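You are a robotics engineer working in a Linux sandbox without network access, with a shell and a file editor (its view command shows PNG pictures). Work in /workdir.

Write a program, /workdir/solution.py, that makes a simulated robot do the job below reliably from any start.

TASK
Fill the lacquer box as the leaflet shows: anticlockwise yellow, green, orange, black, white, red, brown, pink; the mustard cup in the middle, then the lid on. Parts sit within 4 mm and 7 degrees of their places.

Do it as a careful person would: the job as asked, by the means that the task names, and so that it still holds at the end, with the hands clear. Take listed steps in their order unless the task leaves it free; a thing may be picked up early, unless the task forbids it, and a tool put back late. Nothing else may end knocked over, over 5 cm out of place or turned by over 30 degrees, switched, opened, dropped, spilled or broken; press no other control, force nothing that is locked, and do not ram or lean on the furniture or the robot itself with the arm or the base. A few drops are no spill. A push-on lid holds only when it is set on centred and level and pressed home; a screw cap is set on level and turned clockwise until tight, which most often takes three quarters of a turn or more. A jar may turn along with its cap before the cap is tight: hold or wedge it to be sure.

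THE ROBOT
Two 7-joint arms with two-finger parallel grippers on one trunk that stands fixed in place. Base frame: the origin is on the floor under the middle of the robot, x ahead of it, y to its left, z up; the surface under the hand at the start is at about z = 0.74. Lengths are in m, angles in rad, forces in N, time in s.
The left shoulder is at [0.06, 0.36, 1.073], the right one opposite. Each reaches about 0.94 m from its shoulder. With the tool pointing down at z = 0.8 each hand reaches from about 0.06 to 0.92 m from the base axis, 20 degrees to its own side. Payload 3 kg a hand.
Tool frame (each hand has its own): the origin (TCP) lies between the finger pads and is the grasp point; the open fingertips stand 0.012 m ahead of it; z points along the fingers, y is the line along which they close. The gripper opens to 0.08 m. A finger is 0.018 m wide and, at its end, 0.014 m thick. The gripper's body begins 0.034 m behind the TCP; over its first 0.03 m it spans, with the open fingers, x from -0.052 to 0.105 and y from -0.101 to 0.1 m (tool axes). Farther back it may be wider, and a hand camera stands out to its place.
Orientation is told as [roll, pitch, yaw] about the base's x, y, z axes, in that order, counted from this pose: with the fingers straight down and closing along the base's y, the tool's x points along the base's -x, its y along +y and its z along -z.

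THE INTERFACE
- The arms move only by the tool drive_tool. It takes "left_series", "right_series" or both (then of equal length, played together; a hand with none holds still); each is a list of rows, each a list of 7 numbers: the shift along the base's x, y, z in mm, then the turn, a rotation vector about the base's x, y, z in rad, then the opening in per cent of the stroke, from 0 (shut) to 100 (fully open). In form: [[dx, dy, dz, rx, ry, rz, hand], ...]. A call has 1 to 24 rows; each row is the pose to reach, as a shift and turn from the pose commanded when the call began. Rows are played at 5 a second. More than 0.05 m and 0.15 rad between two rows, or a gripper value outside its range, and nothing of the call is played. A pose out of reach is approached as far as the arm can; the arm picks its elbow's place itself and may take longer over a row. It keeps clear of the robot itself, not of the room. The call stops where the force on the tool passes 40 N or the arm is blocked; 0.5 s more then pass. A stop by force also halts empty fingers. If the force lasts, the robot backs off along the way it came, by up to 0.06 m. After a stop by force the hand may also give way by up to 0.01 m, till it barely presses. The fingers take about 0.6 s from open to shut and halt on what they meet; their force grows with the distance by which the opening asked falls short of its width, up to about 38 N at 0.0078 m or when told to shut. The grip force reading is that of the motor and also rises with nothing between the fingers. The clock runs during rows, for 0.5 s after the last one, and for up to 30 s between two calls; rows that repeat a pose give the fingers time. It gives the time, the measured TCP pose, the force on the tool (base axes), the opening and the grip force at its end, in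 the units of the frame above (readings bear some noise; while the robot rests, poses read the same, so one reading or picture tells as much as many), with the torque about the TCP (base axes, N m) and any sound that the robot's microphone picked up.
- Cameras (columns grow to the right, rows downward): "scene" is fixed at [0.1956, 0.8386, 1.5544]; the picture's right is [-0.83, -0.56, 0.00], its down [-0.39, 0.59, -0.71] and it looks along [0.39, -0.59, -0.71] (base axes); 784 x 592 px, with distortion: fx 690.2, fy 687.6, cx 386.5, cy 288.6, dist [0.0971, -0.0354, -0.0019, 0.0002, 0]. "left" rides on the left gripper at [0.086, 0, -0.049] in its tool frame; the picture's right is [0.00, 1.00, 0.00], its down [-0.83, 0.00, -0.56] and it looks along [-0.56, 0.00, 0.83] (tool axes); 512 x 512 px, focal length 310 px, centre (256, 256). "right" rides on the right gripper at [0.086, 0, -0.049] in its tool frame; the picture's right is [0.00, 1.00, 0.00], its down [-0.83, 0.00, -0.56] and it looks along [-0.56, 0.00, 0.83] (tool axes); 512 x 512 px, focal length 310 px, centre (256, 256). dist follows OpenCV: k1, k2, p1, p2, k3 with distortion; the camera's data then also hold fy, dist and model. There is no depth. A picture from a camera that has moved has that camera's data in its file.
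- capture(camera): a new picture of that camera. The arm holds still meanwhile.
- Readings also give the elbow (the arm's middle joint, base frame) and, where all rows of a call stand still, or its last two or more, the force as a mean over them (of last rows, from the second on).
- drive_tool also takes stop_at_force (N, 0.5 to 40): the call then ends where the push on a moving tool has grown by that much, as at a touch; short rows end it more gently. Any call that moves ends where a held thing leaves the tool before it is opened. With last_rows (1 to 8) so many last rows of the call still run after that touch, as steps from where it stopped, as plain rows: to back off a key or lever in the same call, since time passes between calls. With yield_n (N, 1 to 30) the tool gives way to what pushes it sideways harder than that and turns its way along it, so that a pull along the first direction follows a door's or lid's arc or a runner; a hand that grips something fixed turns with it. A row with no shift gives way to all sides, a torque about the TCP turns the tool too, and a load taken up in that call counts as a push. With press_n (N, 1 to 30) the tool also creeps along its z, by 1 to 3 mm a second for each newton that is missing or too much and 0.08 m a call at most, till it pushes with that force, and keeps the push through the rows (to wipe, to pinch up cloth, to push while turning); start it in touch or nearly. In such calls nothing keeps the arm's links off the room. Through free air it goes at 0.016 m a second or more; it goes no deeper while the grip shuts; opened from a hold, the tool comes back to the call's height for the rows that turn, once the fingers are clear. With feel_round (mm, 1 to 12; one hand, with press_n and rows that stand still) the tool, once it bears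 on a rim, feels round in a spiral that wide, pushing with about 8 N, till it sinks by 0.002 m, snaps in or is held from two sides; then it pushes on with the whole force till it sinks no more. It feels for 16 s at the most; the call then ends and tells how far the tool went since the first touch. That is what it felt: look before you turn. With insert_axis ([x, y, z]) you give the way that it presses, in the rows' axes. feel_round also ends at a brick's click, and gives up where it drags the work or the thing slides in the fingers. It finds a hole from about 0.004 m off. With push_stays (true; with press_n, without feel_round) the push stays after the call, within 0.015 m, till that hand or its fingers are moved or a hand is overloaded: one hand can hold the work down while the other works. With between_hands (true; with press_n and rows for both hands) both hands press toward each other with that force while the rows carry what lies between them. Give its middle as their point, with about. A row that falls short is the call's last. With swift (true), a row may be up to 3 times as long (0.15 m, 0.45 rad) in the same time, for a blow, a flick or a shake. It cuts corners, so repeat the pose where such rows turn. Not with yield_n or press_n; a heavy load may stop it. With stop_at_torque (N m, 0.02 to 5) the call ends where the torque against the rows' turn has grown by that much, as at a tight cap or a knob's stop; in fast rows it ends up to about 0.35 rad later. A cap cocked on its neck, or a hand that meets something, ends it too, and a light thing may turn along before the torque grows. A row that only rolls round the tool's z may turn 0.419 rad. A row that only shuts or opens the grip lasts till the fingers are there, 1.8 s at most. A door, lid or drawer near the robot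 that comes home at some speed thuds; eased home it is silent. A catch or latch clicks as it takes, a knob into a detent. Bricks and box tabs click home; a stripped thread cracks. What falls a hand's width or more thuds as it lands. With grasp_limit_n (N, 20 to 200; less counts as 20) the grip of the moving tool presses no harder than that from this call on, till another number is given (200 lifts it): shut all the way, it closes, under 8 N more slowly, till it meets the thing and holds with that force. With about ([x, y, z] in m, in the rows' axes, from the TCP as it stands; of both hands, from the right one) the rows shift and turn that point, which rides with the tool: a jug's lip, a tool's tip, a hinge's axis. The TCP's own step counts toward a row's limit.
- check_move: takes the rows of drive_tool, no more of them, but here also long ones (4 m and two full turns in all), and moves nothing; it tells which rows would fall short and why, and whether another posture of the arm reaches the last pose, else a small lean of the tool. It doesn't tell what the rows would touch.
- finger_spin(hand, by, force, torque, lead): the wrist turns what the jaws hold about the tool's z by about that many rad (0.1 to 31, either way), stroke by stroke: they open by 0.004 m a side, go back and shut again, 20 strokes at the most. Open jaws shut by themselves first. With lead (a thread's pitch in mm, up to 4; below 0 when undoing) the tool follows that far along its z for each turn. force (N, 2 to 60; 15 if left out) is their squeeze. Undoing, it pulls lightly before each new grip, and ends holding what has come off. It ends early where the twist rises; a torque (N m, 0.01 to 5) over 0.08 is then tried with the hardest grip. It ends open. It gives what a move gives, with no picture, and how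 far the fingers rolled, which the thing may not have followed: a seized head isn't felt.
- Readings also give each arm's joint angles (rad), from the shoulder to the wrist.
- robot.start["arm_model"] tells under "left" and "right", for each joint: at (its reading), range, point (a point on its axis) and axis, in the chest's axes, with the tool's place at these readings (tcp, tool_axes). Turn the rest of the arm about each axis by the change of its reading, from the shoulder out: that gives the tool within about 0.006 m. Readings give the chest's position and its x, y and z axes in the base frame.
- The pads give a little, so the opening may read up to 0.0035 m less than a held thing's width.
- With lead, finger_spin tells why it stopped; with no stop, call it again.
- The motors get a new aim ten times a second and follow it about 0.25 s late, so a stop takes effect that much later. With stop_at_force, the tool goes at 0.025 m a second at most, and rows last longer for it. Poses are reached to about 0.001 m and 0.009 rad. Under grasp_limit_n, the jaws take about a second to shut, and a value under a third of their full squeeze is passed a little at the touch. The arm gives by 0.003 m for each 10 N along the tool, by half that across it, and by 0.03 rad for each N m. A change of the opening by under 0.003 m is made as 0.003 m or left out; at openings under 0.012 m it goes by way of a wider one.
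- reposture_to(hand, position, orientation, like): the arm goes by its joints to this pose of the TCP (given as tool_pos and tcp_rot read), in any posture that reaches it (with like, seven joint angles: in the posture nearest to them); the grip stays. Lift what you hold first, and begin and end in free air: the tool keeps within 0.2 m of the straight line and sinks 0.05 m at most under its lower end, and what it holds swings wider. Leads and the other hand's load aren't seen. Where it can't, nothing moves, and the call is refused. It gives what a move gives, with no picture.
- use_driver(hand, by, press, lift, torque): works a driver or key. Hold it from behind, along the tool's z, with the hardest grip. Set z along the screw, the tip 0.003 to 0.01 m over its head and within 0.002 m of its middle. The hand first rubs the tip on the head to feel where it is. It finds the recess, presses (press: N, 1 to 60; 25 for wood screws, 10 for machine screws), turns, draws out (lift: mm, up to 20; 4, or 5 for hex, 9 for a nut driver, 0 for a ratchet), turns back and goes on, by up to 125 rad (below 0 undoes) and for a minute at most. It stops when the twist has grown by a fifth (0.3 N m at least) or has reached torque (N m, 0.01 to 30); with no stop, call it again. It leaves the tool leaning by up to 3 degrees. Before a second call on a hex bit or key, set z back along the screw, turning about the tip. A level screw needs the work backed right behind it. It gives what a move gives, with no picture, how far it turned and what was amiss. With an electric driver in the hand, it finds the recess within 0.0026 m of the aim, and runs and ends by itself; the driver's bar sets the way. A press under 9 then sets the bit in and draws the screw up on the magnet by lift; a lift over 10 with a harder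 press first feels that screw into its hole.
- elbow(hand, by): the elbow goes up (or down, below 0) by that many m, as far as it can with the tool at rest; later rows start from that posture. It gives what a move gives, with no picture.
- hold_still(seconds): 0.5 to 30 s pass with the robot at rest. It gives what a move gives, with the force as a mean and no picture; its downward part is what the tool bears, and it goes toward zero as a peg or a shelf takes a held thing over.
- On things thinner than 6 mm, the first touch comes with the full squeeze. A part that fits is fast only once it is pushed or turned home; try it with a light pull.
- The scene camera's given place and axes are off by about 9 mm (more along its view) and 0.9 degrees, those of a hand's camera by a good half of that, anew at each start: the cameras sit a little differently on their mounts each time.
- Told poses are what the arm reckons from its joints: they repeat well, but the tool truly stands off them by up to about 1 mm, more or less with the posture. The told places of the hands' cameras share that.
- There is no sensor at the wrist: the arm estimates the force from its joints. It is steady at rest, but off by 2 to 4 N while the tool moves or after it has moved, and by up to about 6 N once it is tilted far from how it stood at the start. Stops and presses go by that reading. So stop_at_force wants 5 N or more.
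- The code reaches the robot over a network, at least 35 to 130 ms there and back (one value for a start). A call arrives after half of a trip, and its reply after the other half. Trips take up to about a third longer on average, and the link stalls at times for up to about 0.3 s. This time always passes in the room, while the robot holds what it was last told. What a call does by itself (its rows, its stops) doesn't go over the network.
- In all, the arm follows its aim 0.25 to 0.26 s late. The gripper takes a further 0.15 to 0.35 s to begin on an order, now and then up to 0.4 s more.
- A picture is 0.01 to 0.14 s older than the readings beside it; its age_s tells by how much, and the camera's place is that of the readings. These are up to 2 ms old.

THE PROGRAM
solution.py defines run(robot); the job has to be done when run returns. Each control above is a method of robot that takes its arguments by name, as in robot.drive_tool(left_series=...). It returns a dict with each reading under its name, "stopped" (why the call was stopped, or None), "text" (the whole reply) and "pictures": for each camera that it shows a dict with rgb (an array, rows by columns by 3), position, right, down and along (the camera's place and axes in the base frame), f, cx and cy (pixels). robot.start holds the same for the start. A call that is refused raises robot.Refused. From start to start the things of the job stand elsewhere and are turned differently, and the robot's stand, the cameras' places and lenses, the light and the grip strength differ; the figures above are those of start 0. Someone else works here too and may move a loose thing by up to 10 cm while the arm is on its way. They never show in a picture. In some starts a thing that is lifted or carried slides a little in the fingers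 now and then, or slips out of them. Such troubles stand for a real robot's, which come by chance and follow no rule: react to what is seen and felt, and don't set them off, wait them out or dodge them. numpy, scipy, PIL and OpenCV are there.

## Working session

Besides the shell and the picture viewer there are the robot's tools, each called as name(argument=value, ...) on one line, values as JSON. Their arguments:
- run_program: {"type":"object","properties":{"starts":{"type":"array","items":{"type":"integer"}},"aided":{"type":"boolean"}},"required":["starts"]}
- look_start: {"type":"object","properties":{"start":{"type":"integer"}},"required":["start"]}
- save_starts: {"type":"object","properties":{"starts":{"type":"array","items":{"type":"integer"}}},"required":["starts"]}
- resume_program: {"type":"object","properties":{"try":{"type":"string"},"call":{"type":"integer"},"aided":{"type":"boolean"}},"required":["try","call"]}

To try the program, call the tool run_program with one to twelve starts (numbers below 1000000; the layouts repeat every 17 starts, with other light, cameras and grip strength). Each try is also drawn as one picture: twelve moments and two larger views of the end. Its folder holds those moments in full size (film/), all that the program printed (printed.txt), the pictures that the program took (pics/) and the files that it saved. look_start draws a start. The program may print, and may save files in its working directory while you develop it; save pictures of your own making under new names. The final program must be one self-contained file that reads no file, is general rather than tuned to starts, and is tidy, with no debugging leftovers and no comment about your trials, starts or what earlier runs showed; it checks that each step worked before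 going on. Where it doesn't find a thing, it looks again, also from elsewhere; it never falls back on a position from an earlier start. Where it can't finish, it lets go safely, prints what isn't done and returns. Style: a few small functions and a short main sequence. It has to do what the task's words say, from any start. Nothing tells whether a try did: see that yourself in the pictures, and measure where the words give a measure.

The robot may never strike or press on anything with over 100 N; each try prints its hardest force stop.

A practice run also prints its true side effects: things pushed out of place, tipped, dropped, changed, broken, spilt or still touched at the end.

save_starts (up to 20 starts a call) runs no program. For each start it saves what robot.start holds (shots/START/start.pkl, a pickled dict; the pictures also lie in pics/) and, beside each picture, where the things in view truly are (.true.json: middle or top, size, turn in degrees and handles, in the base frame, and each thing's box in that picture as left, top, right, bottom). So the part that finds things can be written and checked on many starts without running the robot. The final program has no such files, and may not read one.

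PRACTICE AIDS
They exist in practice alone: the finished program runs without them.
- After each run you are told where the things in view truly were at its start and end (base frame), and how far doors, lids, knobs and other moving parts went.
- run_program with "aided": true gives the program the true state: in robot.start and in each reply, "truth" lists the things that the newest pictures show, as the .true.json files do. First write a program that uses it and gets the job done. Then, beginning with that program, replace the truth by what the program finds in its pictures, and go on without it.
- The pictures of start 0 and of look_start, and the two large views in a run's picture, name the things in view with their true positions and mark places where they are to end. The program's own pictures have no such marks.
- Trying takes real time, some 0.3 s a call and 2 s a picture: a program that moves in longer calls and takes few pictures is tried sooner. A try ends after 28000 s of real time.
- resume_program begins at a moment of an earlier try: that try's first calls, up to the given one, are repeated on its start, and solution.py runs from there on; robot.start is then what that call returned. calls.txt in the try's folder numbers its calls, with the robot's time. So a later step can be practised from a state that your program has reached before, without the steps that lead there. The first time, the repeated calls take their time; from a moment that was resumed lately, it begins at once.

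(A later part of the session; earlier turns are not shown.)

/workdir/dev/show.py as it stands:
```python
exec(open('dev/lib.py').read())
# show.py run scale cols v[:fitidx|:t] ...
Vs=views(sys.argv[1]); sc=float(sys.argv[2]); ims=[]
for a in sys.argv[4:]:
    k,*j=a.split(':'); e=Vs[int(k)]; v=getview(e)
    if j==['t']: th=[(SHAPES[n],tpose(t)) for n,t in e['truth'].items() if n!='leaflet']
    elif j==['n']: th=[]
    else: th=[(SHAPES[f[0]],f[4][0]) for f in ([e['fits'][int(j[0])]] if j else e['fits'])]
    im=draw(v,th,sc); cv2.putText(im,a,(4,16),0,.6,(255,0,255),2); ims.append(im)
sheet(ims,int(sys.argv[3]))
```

```bash
cd /workdir && head -150 runs/006_start0/log.txt | cut -c1-220; ls runs/006_start0
```

```text
[7 11s] mount_from_fingers [ 3.1 -1.5  4.3] [-0.44  0.02 -0.11] 0.89
[13 20s] mount_from_fingers [-4.6  2.   2.3] [-0.09 -0.23  0.2 ] 0.93
[15 24s]  v4 discover box(656.4,274.8,747.6 y0.0 t0.2)err(1.3,-0.2,-1.4 y0.0 t0) left: []
[19 34s] mount_from_box [-4.6  2.6  2. ] [ 0.34 -0.24  0.22] 0.96 (655.2,274.7,749.0 y0.0 t0.0) err(0.2,-0.3,-0.0 y0.0 t0)
[21 37s]  v7 discover leaflet(963.4,243.6,842.7 y0.3 t59.6) left: []
[23 40s]  v8 discover cup(655.1,89.9,749.9 y-0.3 t0.4)err(0.1,0.1,0.9 y0.0 t0) black(772.2,89.6,748.4 y0.1 t0.4)err(0.2,-0.3,-0.6 y0.1 t0) left: ['brown', 'green', 'lid', 'orange', 'pink', 'red', 'white', 'yellow']
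[25 44s]  v9 discover left: ['brown', 'green', 'lid', 'orange', 'pink', 'red', 'white', 'yellow']
[28 52s]  v10 discover yellow(674.4,18.1,749.0 y-174.3 t0.3)err(0.3,-0.9,-0.0 y-0.3 t0) green(772.0,-118.6,748.3 y20.6 t0.5)err(0.9,-0.6,-0.7 y-0.4 t0) pink(772.7,2.6,748.4 y0.1 t0.7)err(0.6,-0.5,-0.6 y0.1 t0) red(637.1,
[30 56s]  v11 discover brown(538.6,-84.4,748.4 y0.1 t0.5)err(0.5,-0.4,-0.6 y0.1 t0) orange(521.9,10.7,749.1 y-14.1 t0.5)err(-0.0,-0.3,0.1 y-0.1 t0) white(538.7,90.0,748.4 y-0.2 t1.5)err(0.4,-0.1,-0.6 y-0.2 t0) left: ['li
[32 60s]  v12 discover left: ['lid']
[35 66s]  v13 discover left: ['lid']
[38 72s]  v14 discover left: ['lid']
[40 76s]  v15 discover left: ['lid']
[42 78s]  v16 discover left: ['lid']
[45 85s]  v17 discover lid(617.5,540.0,748.2 y15.8 t0.2)err(0.6,0.1,-0.8 y-0.2 t0) left: []
[45 85s] PLAN yellow left cost 3.0 grip (-5.6,2.1,30.0 y160.0 t0.0) open 0.08 spot (395.2,160.0,740.0 y-180.0 t0.0)
[47 94s]   v18 refresh yellow True q1.00 v1.00 (674.4,18.7,748.7 y-174.5 t0.9) err(0.3,-0.1,-0.3 y-0.5 t0) 
[47 94s]   v18 refresh black True q1.00 v0.82 (772.1,90.2,748.5 y0.1 t0.2) err(0.1,0.2,-0.5 y0.1 t0) 
[47 94s]   v18 refresh pink True q0.99 v1.00 (771.0,3.3,749.2 y0.1 t0.4) err(-0.9,0.3,0.2 y0.1 t0) 
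[47 94s]   v18 refresh cup True q0.96 v0.91 (655.1,89.8,749.0 y0.7 t0.1) err(0.0,-0.2,-0.0 y-0.0 t0) 
[49 95s]   v19 refresh yellow True q1.00 v1.00 (674.6,18.9,748.4 y-174.5 t0.9) err(0.5,0.1,-0.6 y-0.5 t0) 
[49 95s]   v19 refresh black False q1.00 v0.48 (774.7,90.7,747.3 y-0.1 t0.4) err(2.6,0.7,-1.7 y-0.1 t0) 
[49 95s]   v19 refresh pink True q0.97 v1.00 (772.6,3.1,748.2 y-0.1 t0.5) err(0.7,0.2,-0.8 y-0.1 t0) 
[49 95s]   v19 refresh cup True q0.90 v0.48 (655.1,89.9,748.6 y3.0 t0.2) err(0.1,-0.0,-0.4 y0.0 t0) 
[50 99s]   move left True {'stride': 0.003, 'stop_at_force': 8} off (-0.3,-0.3,-0.1 y-0.3 t0.4) F [-0.4, -0.1, -0.1]
[52 101s]   v20 held yellow q0.96 v0.77 gap 0.061 change (0.3,1.5,-0.3 y14.3 t0.4) at (674.3,18.1,748.1 y179.7 t0.8) err(1.1,0.3,-0.9 y-0.3 t0)
[54 104s]   v21 held yellow q0.89 v0.76 gap 0.061 change (-0.1,0.2,-0.1 y-0.6 t0.7) at (395.2,159.3,810.8 y179.1 t0.3) err(1.2,0.4,-1.2 y-0.9 t1)
[56 111s]   move left True {'stride': 0.003, 'stop_at_force': 8} off (-0.2,-0.5,0.2 y-0.0 t0.4) F [-1.1, -0.2, 0.4]
[57 111s]   v22 held yellow q0.97 v0.75 gap 0.0607 change (-0.1,0.1,0.0 y0.1 t0.4) at (395.7,159.6,739.3 y-179.9 t0.6) err(0.6,0.8,-0.7 y-0.9 t0)
[60 114s]   v23 refresh yellow True q1.00 v1.00 (394.7,159.8,739.4 y-179.4 t0.6) err(-0.4,0.9,-0.6 y-0.4 t0) 
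[60 114s] PLAN yellow left cost 0.0 grip (0.0,0.0,30.0 y180.0 t0.0) open 0.07200000000000001 spot False
[62 116s]   v24 refresh yellow True q1.00 v1.00 (394.7,160.2,739.5 y-179.4 t0.2) err(-0.3,1.2,-0.5 y-0.4 t0) 
[64 118s]   v25 refresh yellow False q0.75 v1.00 (397.1,161.6,734.6 y-179.4 t1.1) err(2.2,2.9,-5.4 y-0.4 t0) 
[64 118s] EVENT take failed yellow
[66 120s]  v26 discover yellow(394.0,159.8,740.5 y-179.4 t1.1)err(-0.7,0.8,0.5 y-0.4 t0) left: []
[66 120s] PLAN yellow left cost 0.0 grip (0.0,0.0,30.0 y180.0 t0.0) open 0.07200000000000001 spot False
[68 122s]   v27 refresh yellow True q1.00 v1.00 (394.8,160.0,739.4 y-179.4 t0.2) err(-0.2,1.0,-0.6 y-0.4 t0) 
[70 124s]   v28 refresh yellow True q0.92 v1.00 (394.7,160.3,739.5 y-179.2 t0.1) err(-0.3,1.2,-0.5 y-0.2 t0) 
[71 128s]   move left True {'stride': 0.003, 'stop_at_force': 8} off (0.2,-0.6,-0.3 y0.1 t0.2) F [0.2, -0.7, 1.8]
[73 129s]   v29 held yellow q0.96 v0.67 gap 0.0547 change (0.4,0.1,0.6 y-0.1 t0.3) at (394.7,160.5,739.6 y-179.3 t0.0) err(-0.3,0.5,-0.4 y-0.3 t0)
[75 133s]   v30 held yellow q0.87 v0.70 gap 0.0547 change (-0.1,0.1,-0.1 y-0.3 t0.6) at (582.9,275.2,810.5 y-90.6 t0.7) err(-0.2,0.0,-0.5 y-0.6 t0)
[75 133s]   v30 refresh box True q0.98 v0.50 (655.1,275.3,748.5 y0.0 t0.1) err(0.1,0.3,-0.5 y0.0 t0) 
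[76 138s]   move left True {'stride': 0.003, 'stop_at_force': 8} off (-1.2,0.9,0.5 y0.1 t0.2) F [0.6, 0.6, -0.3]
[77 138s]   v31 held yellow q0.72 v0.74 gap 0.0547 change (-3.3,-0.8,-0.3 y2.9 t5.1) at (581.4,277.9,758.8 y-86.9 t5.4) err(-0.1,5.3,-1.2 y3.1 t1)
[80 142s]   v32 refresh yellow True q0.82 v0.91 (580.3,273.3,759.7 y-88.2 t8.4) err(-0.6,1.2,0.6 y1.8 t0) 
[80 142s] PLAN yellow left cost 0.8 grip (0.0,0.0,30.0 y180.0 t6.0) open 0.07200000000000001 spot False
[82 144s]   v33 refresh yellow True q1.00 v0.91 (582.1,273.8,760.0 y-89.5 t0.5) err(0.2,-0.1,1.0 y0.5 t0) 
[84 145s]   v34 refresh yellow True q0.98 v0.91 (582.4,274.3,758.9 y-89.4 t0.2) err(0.4,0.3,-0.1 y0.6 t0) 
[85 149s]   move left True {'stride': 0.003, 'stop_at_force': 8} off (-0.3,0.0,-0.2 y-0.5 t0.2) F [0.6, -1.1, -1.5]
[87 151s]   v35 held yellow q0.81 v0.62 gap 0.0547 change (-6.7,1.1,-2.1 y-2.4 t2.1) at (584.1,281.4,756.3 y-92.2 t2.2) err(0.9,8.0,-2.7 y-2.2 t0)
[89 153s]   v36 held yellow q0.70 v0.69 gap 0.0547 change (11.2,-1.4,1.6 y1.6 t4.6) at (581.2,264.7,812.8 y-88.4 t4.9) err(-0.6,-2.3,-1.2 y-1.4 t2)
[89 153s]   v36 refresh box True q0.94 v0.51 (655.4,275.3,748.4 y-0.0 t0.2) err(0.4,0.3,-0.6 y-0.0 t0) 
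[90 158s]   call left stopped: stopped in row 21 (left hand): the force on the tool changed by as much as was asked; the commanded pose now lies on the row's line, as far along as the tool got | ["left joints allow a tur
[90 158s]   move left False {'stride': 0.003, 'stop_at_force': 8} off (-1.9,1.1,2.7 y0.0 t0.1) F [-1.3, -0.3, -0.9]
[91 158s]   v37 held yellow q0.78 v0.61 gap 0.0547 change (7.9,1.8,0.3 y9.2 t5.3) at (584.3,265.6,761.2 y-80.8 t5.4) err(1.1,-9.3,-0.9 y8.2 t7)
[94 162s]   v38 refresh yellow True q0.80 v0.91 (585.9,261.7,761.4 y-88.6 t6.3) err(0.6,-13.2,2.3 y1.4 t0) 
[94 162s] PLAN yellow left cost 0.0 grip (0.0,0.0,30.0 y180.0 t0.0) open 0.07200000000000001 spot False
[96 164s]   v39 refresh yellow True q0.80 v0.91 (589.4,264.8,763.5 y-88.9 t13.7) err(2.0,-10.3,4.0 y1.1 t0) 
[96 164s] PLAN yellow left cost 0.5 grip (0.0,0.0,30.0 y180.0 t0.0) open 0.063 spot False
[98 166s]   v40 refresh yellow True q1.00 v0.91 (583.2,275.1,760.6 y-89.9 t0.6) err(-0.7,-0.7,1.6 y0.1 t0) 
[100 168s]   v41 refresh yellow True q0.97 v0.91 (584.3,275.4,759.1 y-90.0 t0.3) err(0.2,-0.6,0.1 y0.0 t0) 
[101 172s]   move left True {'stride': 0.003, 'stop_at_force': 8} off (-0.4,-0.3,-0.1 y-0.0 t0.2) F [0.4, 1.3, 0.8]
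[103 174s]   v42 held yellow q0.75 v0.65 gap 0.0547 change (-5.7,-1.2,-2.5 y0.5 t1.3) at (583.5,281.9,756.3 y-89.4 t1.4) err(-1.8,7.1,-2.7 y0.6 t0)
[105 176s]   v43 held yellow q0.85 v0.70 gap 0.0547 change (4.4,1.0,1.4 y-1.4 t1.6) at (583.4,270.4,812.9 y-91.3 t1.7) err(-0.6,1.0,-1.1 y-0.3 t1)
[105 176s]   v43 refresh box True q0.98 v0.52 (656.2,276.4,748.6 y-0.1 t0.2) err(0.3,0.4,-0.4 y-0.1 t0) 
[106 181s]   move left True {'stride': 0.003, 'stop_at_force': 8} off (-0.3,-0.0,-0.1 y-0.4 t0.2) F [-1.2, 1.5, -0.5]
[107 181s]   v44 held yellow q0.74 v0.72 gap 0.0547 change (-1.5,-0.3,-0.0 y2.2 t3.2) at (583.5,278.6,758.5 y-88.3 t3.2) err(-0.1,4.4,-1.5 y1.7 t1)
[110 184s]   v45 refresh yellow True q0.82 v0.91 (582.8,275.1,759.2 y-88.7 t8.1) err(-1.1,1.9,0.1 y1.3 t0) 
[110 184s] PLAN yellow left cost 0.8 grip (0.0,0.0,30.0 y180.0 t6.0) open 0.07200000000000001 spot False
[112 187s]   v46 refresh yellow True q1.00 v0.91 (584.5,275.1,759.6 y-90.0 t0.5) err(-0.4,0.2,0.6 y0.0 t0) 
[114 188s]   v47 refresh yellow True q0.96 v0.91 (585.0,275.6,758.8 y-90.1 t0.2) err(-0.1,0.6,-0.2 y-0.1 t0) 
[115 192s]   move left True {'stride': 0.003, 'stop_at_force': 8} off (-0.8,0.5,0.5 y-0.3 t0.5) F [-0.3, 1.1, -0.4]
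[117 193s]   v48 held yellow q0.78 v0.76 gap 0.0547 change (-7.5,0.8,-2.6 y-3.0 t2.7) at (586.1,282.8,756.6 y-93.2 t2.7) err(1.0,7.5,-2.4 y-3.2 t0)
[119 195s] EVENT v49 not held yellow gap 0.0547 q0.67 v0.69
[119 195s] EVENT carry failed yellow
[122 199s]   v50 refresh yellow False q0.64 v0.91 (585.8,277.4,750.4 y-89.9 t4.6) err(3.6,9.6,-16.7 y4.1 t11) 
[124 203s]  v51 discover yellow(584.9,267.2,770.4 y-94.1 t13.1)err(0.6,0.7,3.0 y-0.1 t11) left: []
[124 203s] PLAN yellow left cost 0.0 grip (0.0,0.0,30.0 y180.0 t0.0) open 0.07200000000000001 spot False
[126 208s]   v52 refresh yellow True q0.91 v1.00 (582.6,266.3,767.8 y-94.0 t11.4) err(-0.5,0.0,0.5 y0.0 t11) 
[128 209s]   v53 refresh yellow True q0.91 v1.00 (582.7,266.8,767.2 y-93.8 t11.2) err(-0.3,0.6,-0.1 y0.2 t11) 
[129 213s]   move left True {'stride': 0.003, 'stop_at_force': 8} off (-0.2,-0.3,0.6 y0.1 t0.3) F [0.1, 0.9, -1.3]
[131 215s]   v54 held yellow q0.85 v0.69 gap 0.0547 change (-0.7,-0.2,-1.5 y-0.9 t1.0) at (583.3,267.6,766.1 y-94.4 t11.1) err(0.0,1.2,-1.2 y-0.4 t11)
[133 217s]   v55 held yellow q0.83 v0.71 gap 0.0547 change (-0.1,-0.0,-0.1 y-0.1 t0.3) at (583.8,275.8,810.3 y-90.2 t0.3) err(-0.2,0.9,-1.7 y-0.2 t1)
[133 217s]   v55 refresh box True q0.96 v0.51 (656.2,276.3,748.5 y-0.1 t0.2) err(0.3,0.3,-0.5 y-0.1 t0) 
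[134 222s]   move left True {'stride': 0.003, 'stop_at_force': 8} off (-0.1,0.7,0.7 y-0.2 t0.2) F [0.1, -1.3, -1.2]
[135 222s]   v56 held yellow q0.72 v0.69 gap 0.0547 change (-2.8,-0.7,-1.4 y-1.0 t1.9) at (582.7,279.9,757.9 y-91.2 t1.9) err(-1.6,4.5,-2.1 y-1.2 t1)
[138 226s]   v57 refresh yellow True q0.99 v0.91 (583.8,274.6,760.4 y-89.6 t0.4) err(-0.2,-0.3,1.4 y0.4 t0) 
[138 226s] DONE yellow (1.9,0.2,0.7 y0.6 t0.5)
[138 226s] PLAN orange left cost 0.5 grip (0.0,0.0,30.0 y0.0 t0.0) open 0.063 spot False
[140 231s]   v58 refresh orange True q1.00 v1.00 (522.0,11.4,748.6 y-14.2 t0.3) err(0.0,0.4,-0.4 y-0.2 t0) 
[140 231s]   v58 refresh white True q0.99 v1.00 (538.3,90.8,748.1 y0.1 t0.7) err(0.2,0.7,-0.9 y0.1 t0) 
[140 231s]   v58 refresh brown True q1.00 v1.00 (538.5,-83.8,748.3 y0.0 t0.2) err(0.4,0.3,-0.7 y0.0 t0) 
[142 232s]   v59 refresh orange True q1.00 v1.00 (522.2,11.3,748.7 y-14.3 t0.5) err(0.2,0.4,-0.3 y-0.3 t0) 
[142 232s]   v59 refresh white True q0.96 v0.60 (539.1,91.0,747.7 y-0.1 t0.7) err(0.9,0.9,-1.3 y-0.1 t0) 
[142 232s]   v59 refresh brown True q1.00 v0.48 (536.6,-83.1,748.9 y-1.9 t1.7) err(-1.0,1.0,-0.2 y-1.9 t0) 
[143 236s]   move left True {'stride': 0.003, 'stop_at_force': 8} off (0.1,-0.9,0.0 y0.0 t0.3) F [1.4, 0.6, 1.0]
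[145 237s]   v60 held orange q0.94 v0.69 gap 0.0547 change (-0.1,0.1,-0.5 y0.2 t0.5) at (522.6,11.5,748.6 y-14.0 t0.2) err(0.5,0.5,-0.4 y-0.0 t0)
[147 240s]   v61 held orange q0.88 v0.69 gap 0.0547 change (0.2,-0.1,-0.1 y-0.0 t0.2) at (655.8,204.1,809.8 y0.2 t0.2) err(0.8,0.1,-1.2 y0.2 t0)
[147 240s]   v61 refresh box True q1.00 v0.41 (656.4,276.4,748.7 y-0.1 t0.1) err(0.5,0.4,-0.3 y-0.1 t0) 
[148 245s]   move left True {'stride': 0.003, 'stop_at_force': 8} off (-0.8,-1.3,0.2 y-0.3 t0.3) F [1.3, 0.8, 0.0]
[149 245s]   v62 held orange q0.92 v0.77 gap 0.0547 change (4.4,-0.5,-2.3 y1.4 t3.0) at (660.5,202.8,756.3 y1.1 t3.1) err(4.9,-0.8,-2.7 y1.1 t0)
[152 249s]   v63 refresh orange True q1.00 v0.91 (655.4,203.7,759.2 y-0.3 t0.1) err(-0.6,0.6,0.2 y-0.3 t0) 
[152 249s] DONE orange (-1.0,-0.1,-0.5 y-0.2 t0.2)
[152 249s] PLAN white left cost 0.0 grip (0.0,0.0,30.0 y0.0 t0.0) open 0.07200000000000001 spot False
[154 252s]   v64 refresh white True q0.99 v1.00 (538.2,90.2,748.7 y0.1 t0.3) err(0.1,0.2,-0.3 y0.1 t0) 
[154 252s]   v64 refresh cup True q0.95 v1.00 (654.9,90.4,748.4 y3.3 t0.1) err(-0.1,0.4,-0.6 y0.0 t0) 
[156 253s]   v65 refresh white True q0.98 v1.00 (538.2,90.9,748.4 y0.1 t0.1) err(0.2,0.9,-0.6 y0.1 t0) 
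[156 253s]   v65 refresh cup True q0.95 v0.90 (654.1,91.0,748.5 y2.8 t0.1) err(-0.9,1.0,-0.5 y-0.0 t0) 
[157 257s]   move left True {'stride': 0.003, 'stop_at_force': 8} off (-0.1,-0.7,0.3 y-0.2 t0.2) F [0.5, 0.8, -0.5]
[159 258s]   v66 held white q0.93 v0.67 gap 0.0547 change (0.1,-0.1,-0.4 y0.2 t0.4) at (538.7,90.8,748.3 y0.5 t0.4) err(0.6,0.7,-0.7 y0.5 t0)
[161 263s]   v67 held white q0.87 v0.76 gap 0.0547 change (0.0,0.1,0.1 y0.3 t0.4) at (728.6,276.2,810.5 y89.8 t0.6) err(0.7,1.1,-0.5 y0.8 t0)
[161 263s]   v67 refresh box True q0.92 v0.41 (656.3,276.1,748.6 y-0.1 t0.0) err(0.3,0.1,-0.4 y-0.1 t0) 
[162 268s]   move left True {'stride': 0.003, 'stop_at_force': 8} off (-0.2,0.5,0.1 y0.3 t0.2) F [-1.2, 0.7, -1.0]
[163 268s]   v68 held white q0.81 v0.76 gap 0.0547 change (4.0,-0.5,-2.1 y0.9 t2.6) at (729.4,280.5,756.5 y91.2 t2.7) err(1.8,3.9,-2.5 y1.2 t1)
[166 272s]   v69 refresh white True q0.87 v0.91 (725.5,284.2,753.0 y93.3 t15.9) err(0.3,6.2,-6.5 y3.3 t0) 
[166 272s] PLAN white None
[166 272s] PLAN orange left cost 0.0 grip (0.0,0.0,30.0 y0.0 t0.0) open 0.07200000000000001 spot (396.3,240.0,740.0 y0.0 t0.0)
[168 279s]   v70 refresh orange True q1.00 v0.91 (655.3,203.6,759.6 y-0.3 t0.0) err(-0.7,0.5,0.6 y-0.3 t0) 
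[168 279s]   v70 refresh white True q0.93 v0.76 (730.2,279.5,753.2 y90.9 t3.3) err(3.0,4.3,-5.8 y0.9 t0) 
[168 279s]   v70 refresh cup True q1.00 v0.71 (655.2,90.3,749.2 y3.2 t0.3) err(0.2,0.4,0.2 y0.0 t0) 
[170 280s]   v71 refresh orange True q1.00 v0.91 (655.6,203.5,759.2 y-0.4 t0.1) err(-0.4,0.5,0.2 y-0.4 t0) 
[170 280s]   v71 refresh white True q0.90 v0.31 (731.0,280.6,754.7 y94.5 t4.1) err(3.9,5.2,-4.4 y4.5 t0) 
[170 280s]   v71 refresh cup True q0.97 v0.35 (654.8,90.7,749.5 y4.2 t0.3) err(-0.1,0.8,0.5 y-0.0 t0) 
[171 284s]   move left True {'stride': 0.003, 'stop_at_force': 8} off (0.2,-0.9,-0.1 y-0.3 t0.2) F [0.5, 2.2, -0.3]
[173 286s]   v72 held orange q0.83 v0.71 gap 0.0547 change (5.0,-0.7,-3.4 y1.7 t3.8) at (661.4,202.7,755.8 y1.1 t3.7) err(4.6,-0.9,-3.2 y2.1 t0)
[175 289s]   v73 held orange q0.95 v0.66 gap 0.0547 change (-4.4,0.7,2.5 y-1.1 t3.0) at (391.4,240.6,813.0 y-0.8 t3.2) err(1.0,0.1,-1.1 y0.2 t4)
[177 296s]   move left True {'stride': 0.003, 'stop_at_force': 8} off (0.0,-0.8,0.6 y-0.3 t0.2) F [1.2, 0.8, -0.8]
[178 296s]   v74 held orange q0.94 v0.66 gap 0.0547 change (-0.4,0.0,0.2 y-0.2 t0.3) at (396.4,239.9,739.9 y-0.3 t0.5) err(0.5,1.0,-1.1 y0.7 t1)
[181 300s]   v75 refresh orange True q1.00 v1.00 (396.0,239.9,739.3 y-0.7 t0.2) err(-0.0,0.9,-0.7 y0.3 t0) 
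[181 300s] PLAN white left cost 0.3 grip (0.0,0.0,30.0 y180.0 t0.0) open 0.08 spot False
[183 304s]   v76 refresh white True q0.87 v0.93 (729.0,287.4,759.2 y92.9 t16.0) err(1.1,8.3,-0.4 y2.9 t0) 
[185 306s]   v77 refresh white False q0.79 v0.92 (730.5,287.6,759.0 y95.1 t18.2) err(1.5,8.1,-0.7 y5.1 t0) 
[185 306s] EVENT take failed white
[187 310s]  v78 discover white(727.7,275.5,763.2 y89.7 t0.8)err(-0.2,0.7,4.2 y-0.3 t0) left: []
[187 310s] DONE white (-0.5,1.2,3.7 y-0.2 t0.7)
[187 310s] PLAN brown left cost 0.0 grip (0.0,0.0,30.0 y0.0 t0.0) open 0.07200000000000001 spot False
[189 314s]   v79 refresh brown True q1.00 v1.00 (538.1,-83.9,748.6 y-0.0 t0.3) err(0.1,0.2,-0.4 y-0.0 t0) 
[189 314s]   v79 refresh red True q0.98 v0.66 (637.5,-153.3,746.3 y70.4 t10.1) err(1.5,0.0,-1.0 y0.4 t11) 
[191 316s]   v80 refresh brown True q0.94 v1.00 (538.3,-83.7,748.8 y-0.0 t0.1) err(0.3,0.3,-0.2 y-0.0 t0) 
[191 316s]   v80 refresh red False q0.99 v0.48 (637.7,-152.6,746.9 y69.5 t10.6) err(1.8,0.7,-0.4 y-0.5 t11) 
[192 319s]   move left True {'stride': 0.003, 'stop_at_force': 8} off (-0.4,-0.2,-0.5 y-0.4 t0.2) F [-1.5, 0.1, -0.3]
[194 321s]   v81 held brown q0.88 v0.69 gap 0.0547 change (0.4,-0.3,-0.7 y0.1 t0.5) at (538.6,-83.6,747.7 y-0.3 t0.4) err(0.7,0.4,-1.3 y-0.3 t0)
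[197 329s]   v82 held brown q0.77 v0.67 gap 0.0547 change (-2.5,0.8,2.3 y-1.4 t3.7) at (659.2,347.2,813.5 y178.6 t3.6) err(1.3,0.1,1.4 y-1.4 t0)
[197 329s]   v82 refresh box True q0.97 v0.40 (656.7,275.9,748.9 y-0.0 t0.2) err(0.8,-0.1,-0.1 y-0.0 t0) 
[198 334s]   call left stopped: stopped in row 18 (left hand): the force on the tool changed by as much as was asked; the commanded pose now lies on the row's line, as far along as the tool got | ["left joints allow a tu
[198 334s]   move left False {'stride': 0.003, 'stop_at_force': 8} off (-0.0,0.6,8.4 y-0.1 t0.5) F [4.2, -0.3, -0.1]
[199 334s]   v83 held brown q0.87 v0.64 gap 0.0547 change (1.0,-0.2,-4.9 y-0.3 t0.6) at (657.1,349.0,762.2 y179.6 t0.9) err(0.0,-0.2,1.2 y-1.4 t3)
[202 337s]   v84 refresh brown True q1.00 v0.91 (656.8,348.9,759.6 y-179.3 t0.3) err(0.8,0.0,0.6 y0.7 t0) 
[202 337s] DONE brown (0.0,-0.4,-0.2 y0.8 t0.3)
[202 337s] PLAN green right cost 0.0 grip (0.0,0.0,30.0 y0.0 t0.0) open 0.07200000000000001 spot (396.7,120.0,740.0 y0.0 t0.0)
calls.txt
film
film.png
log.txt
pics
printed.txt
solution.py
views.pkl
```

View /workdir/start0/pics/000_scene.png

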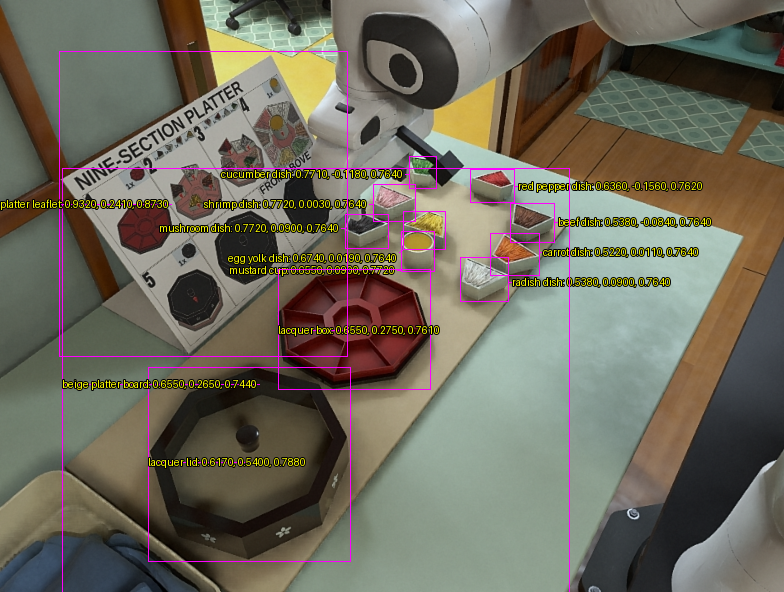

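```bash
cd /workdir && python3 dev/show.py runs/006_start0 1.3 3 25:n 30:n 31:n 32:n 68:n 69:n
```

```text
(no output)
```

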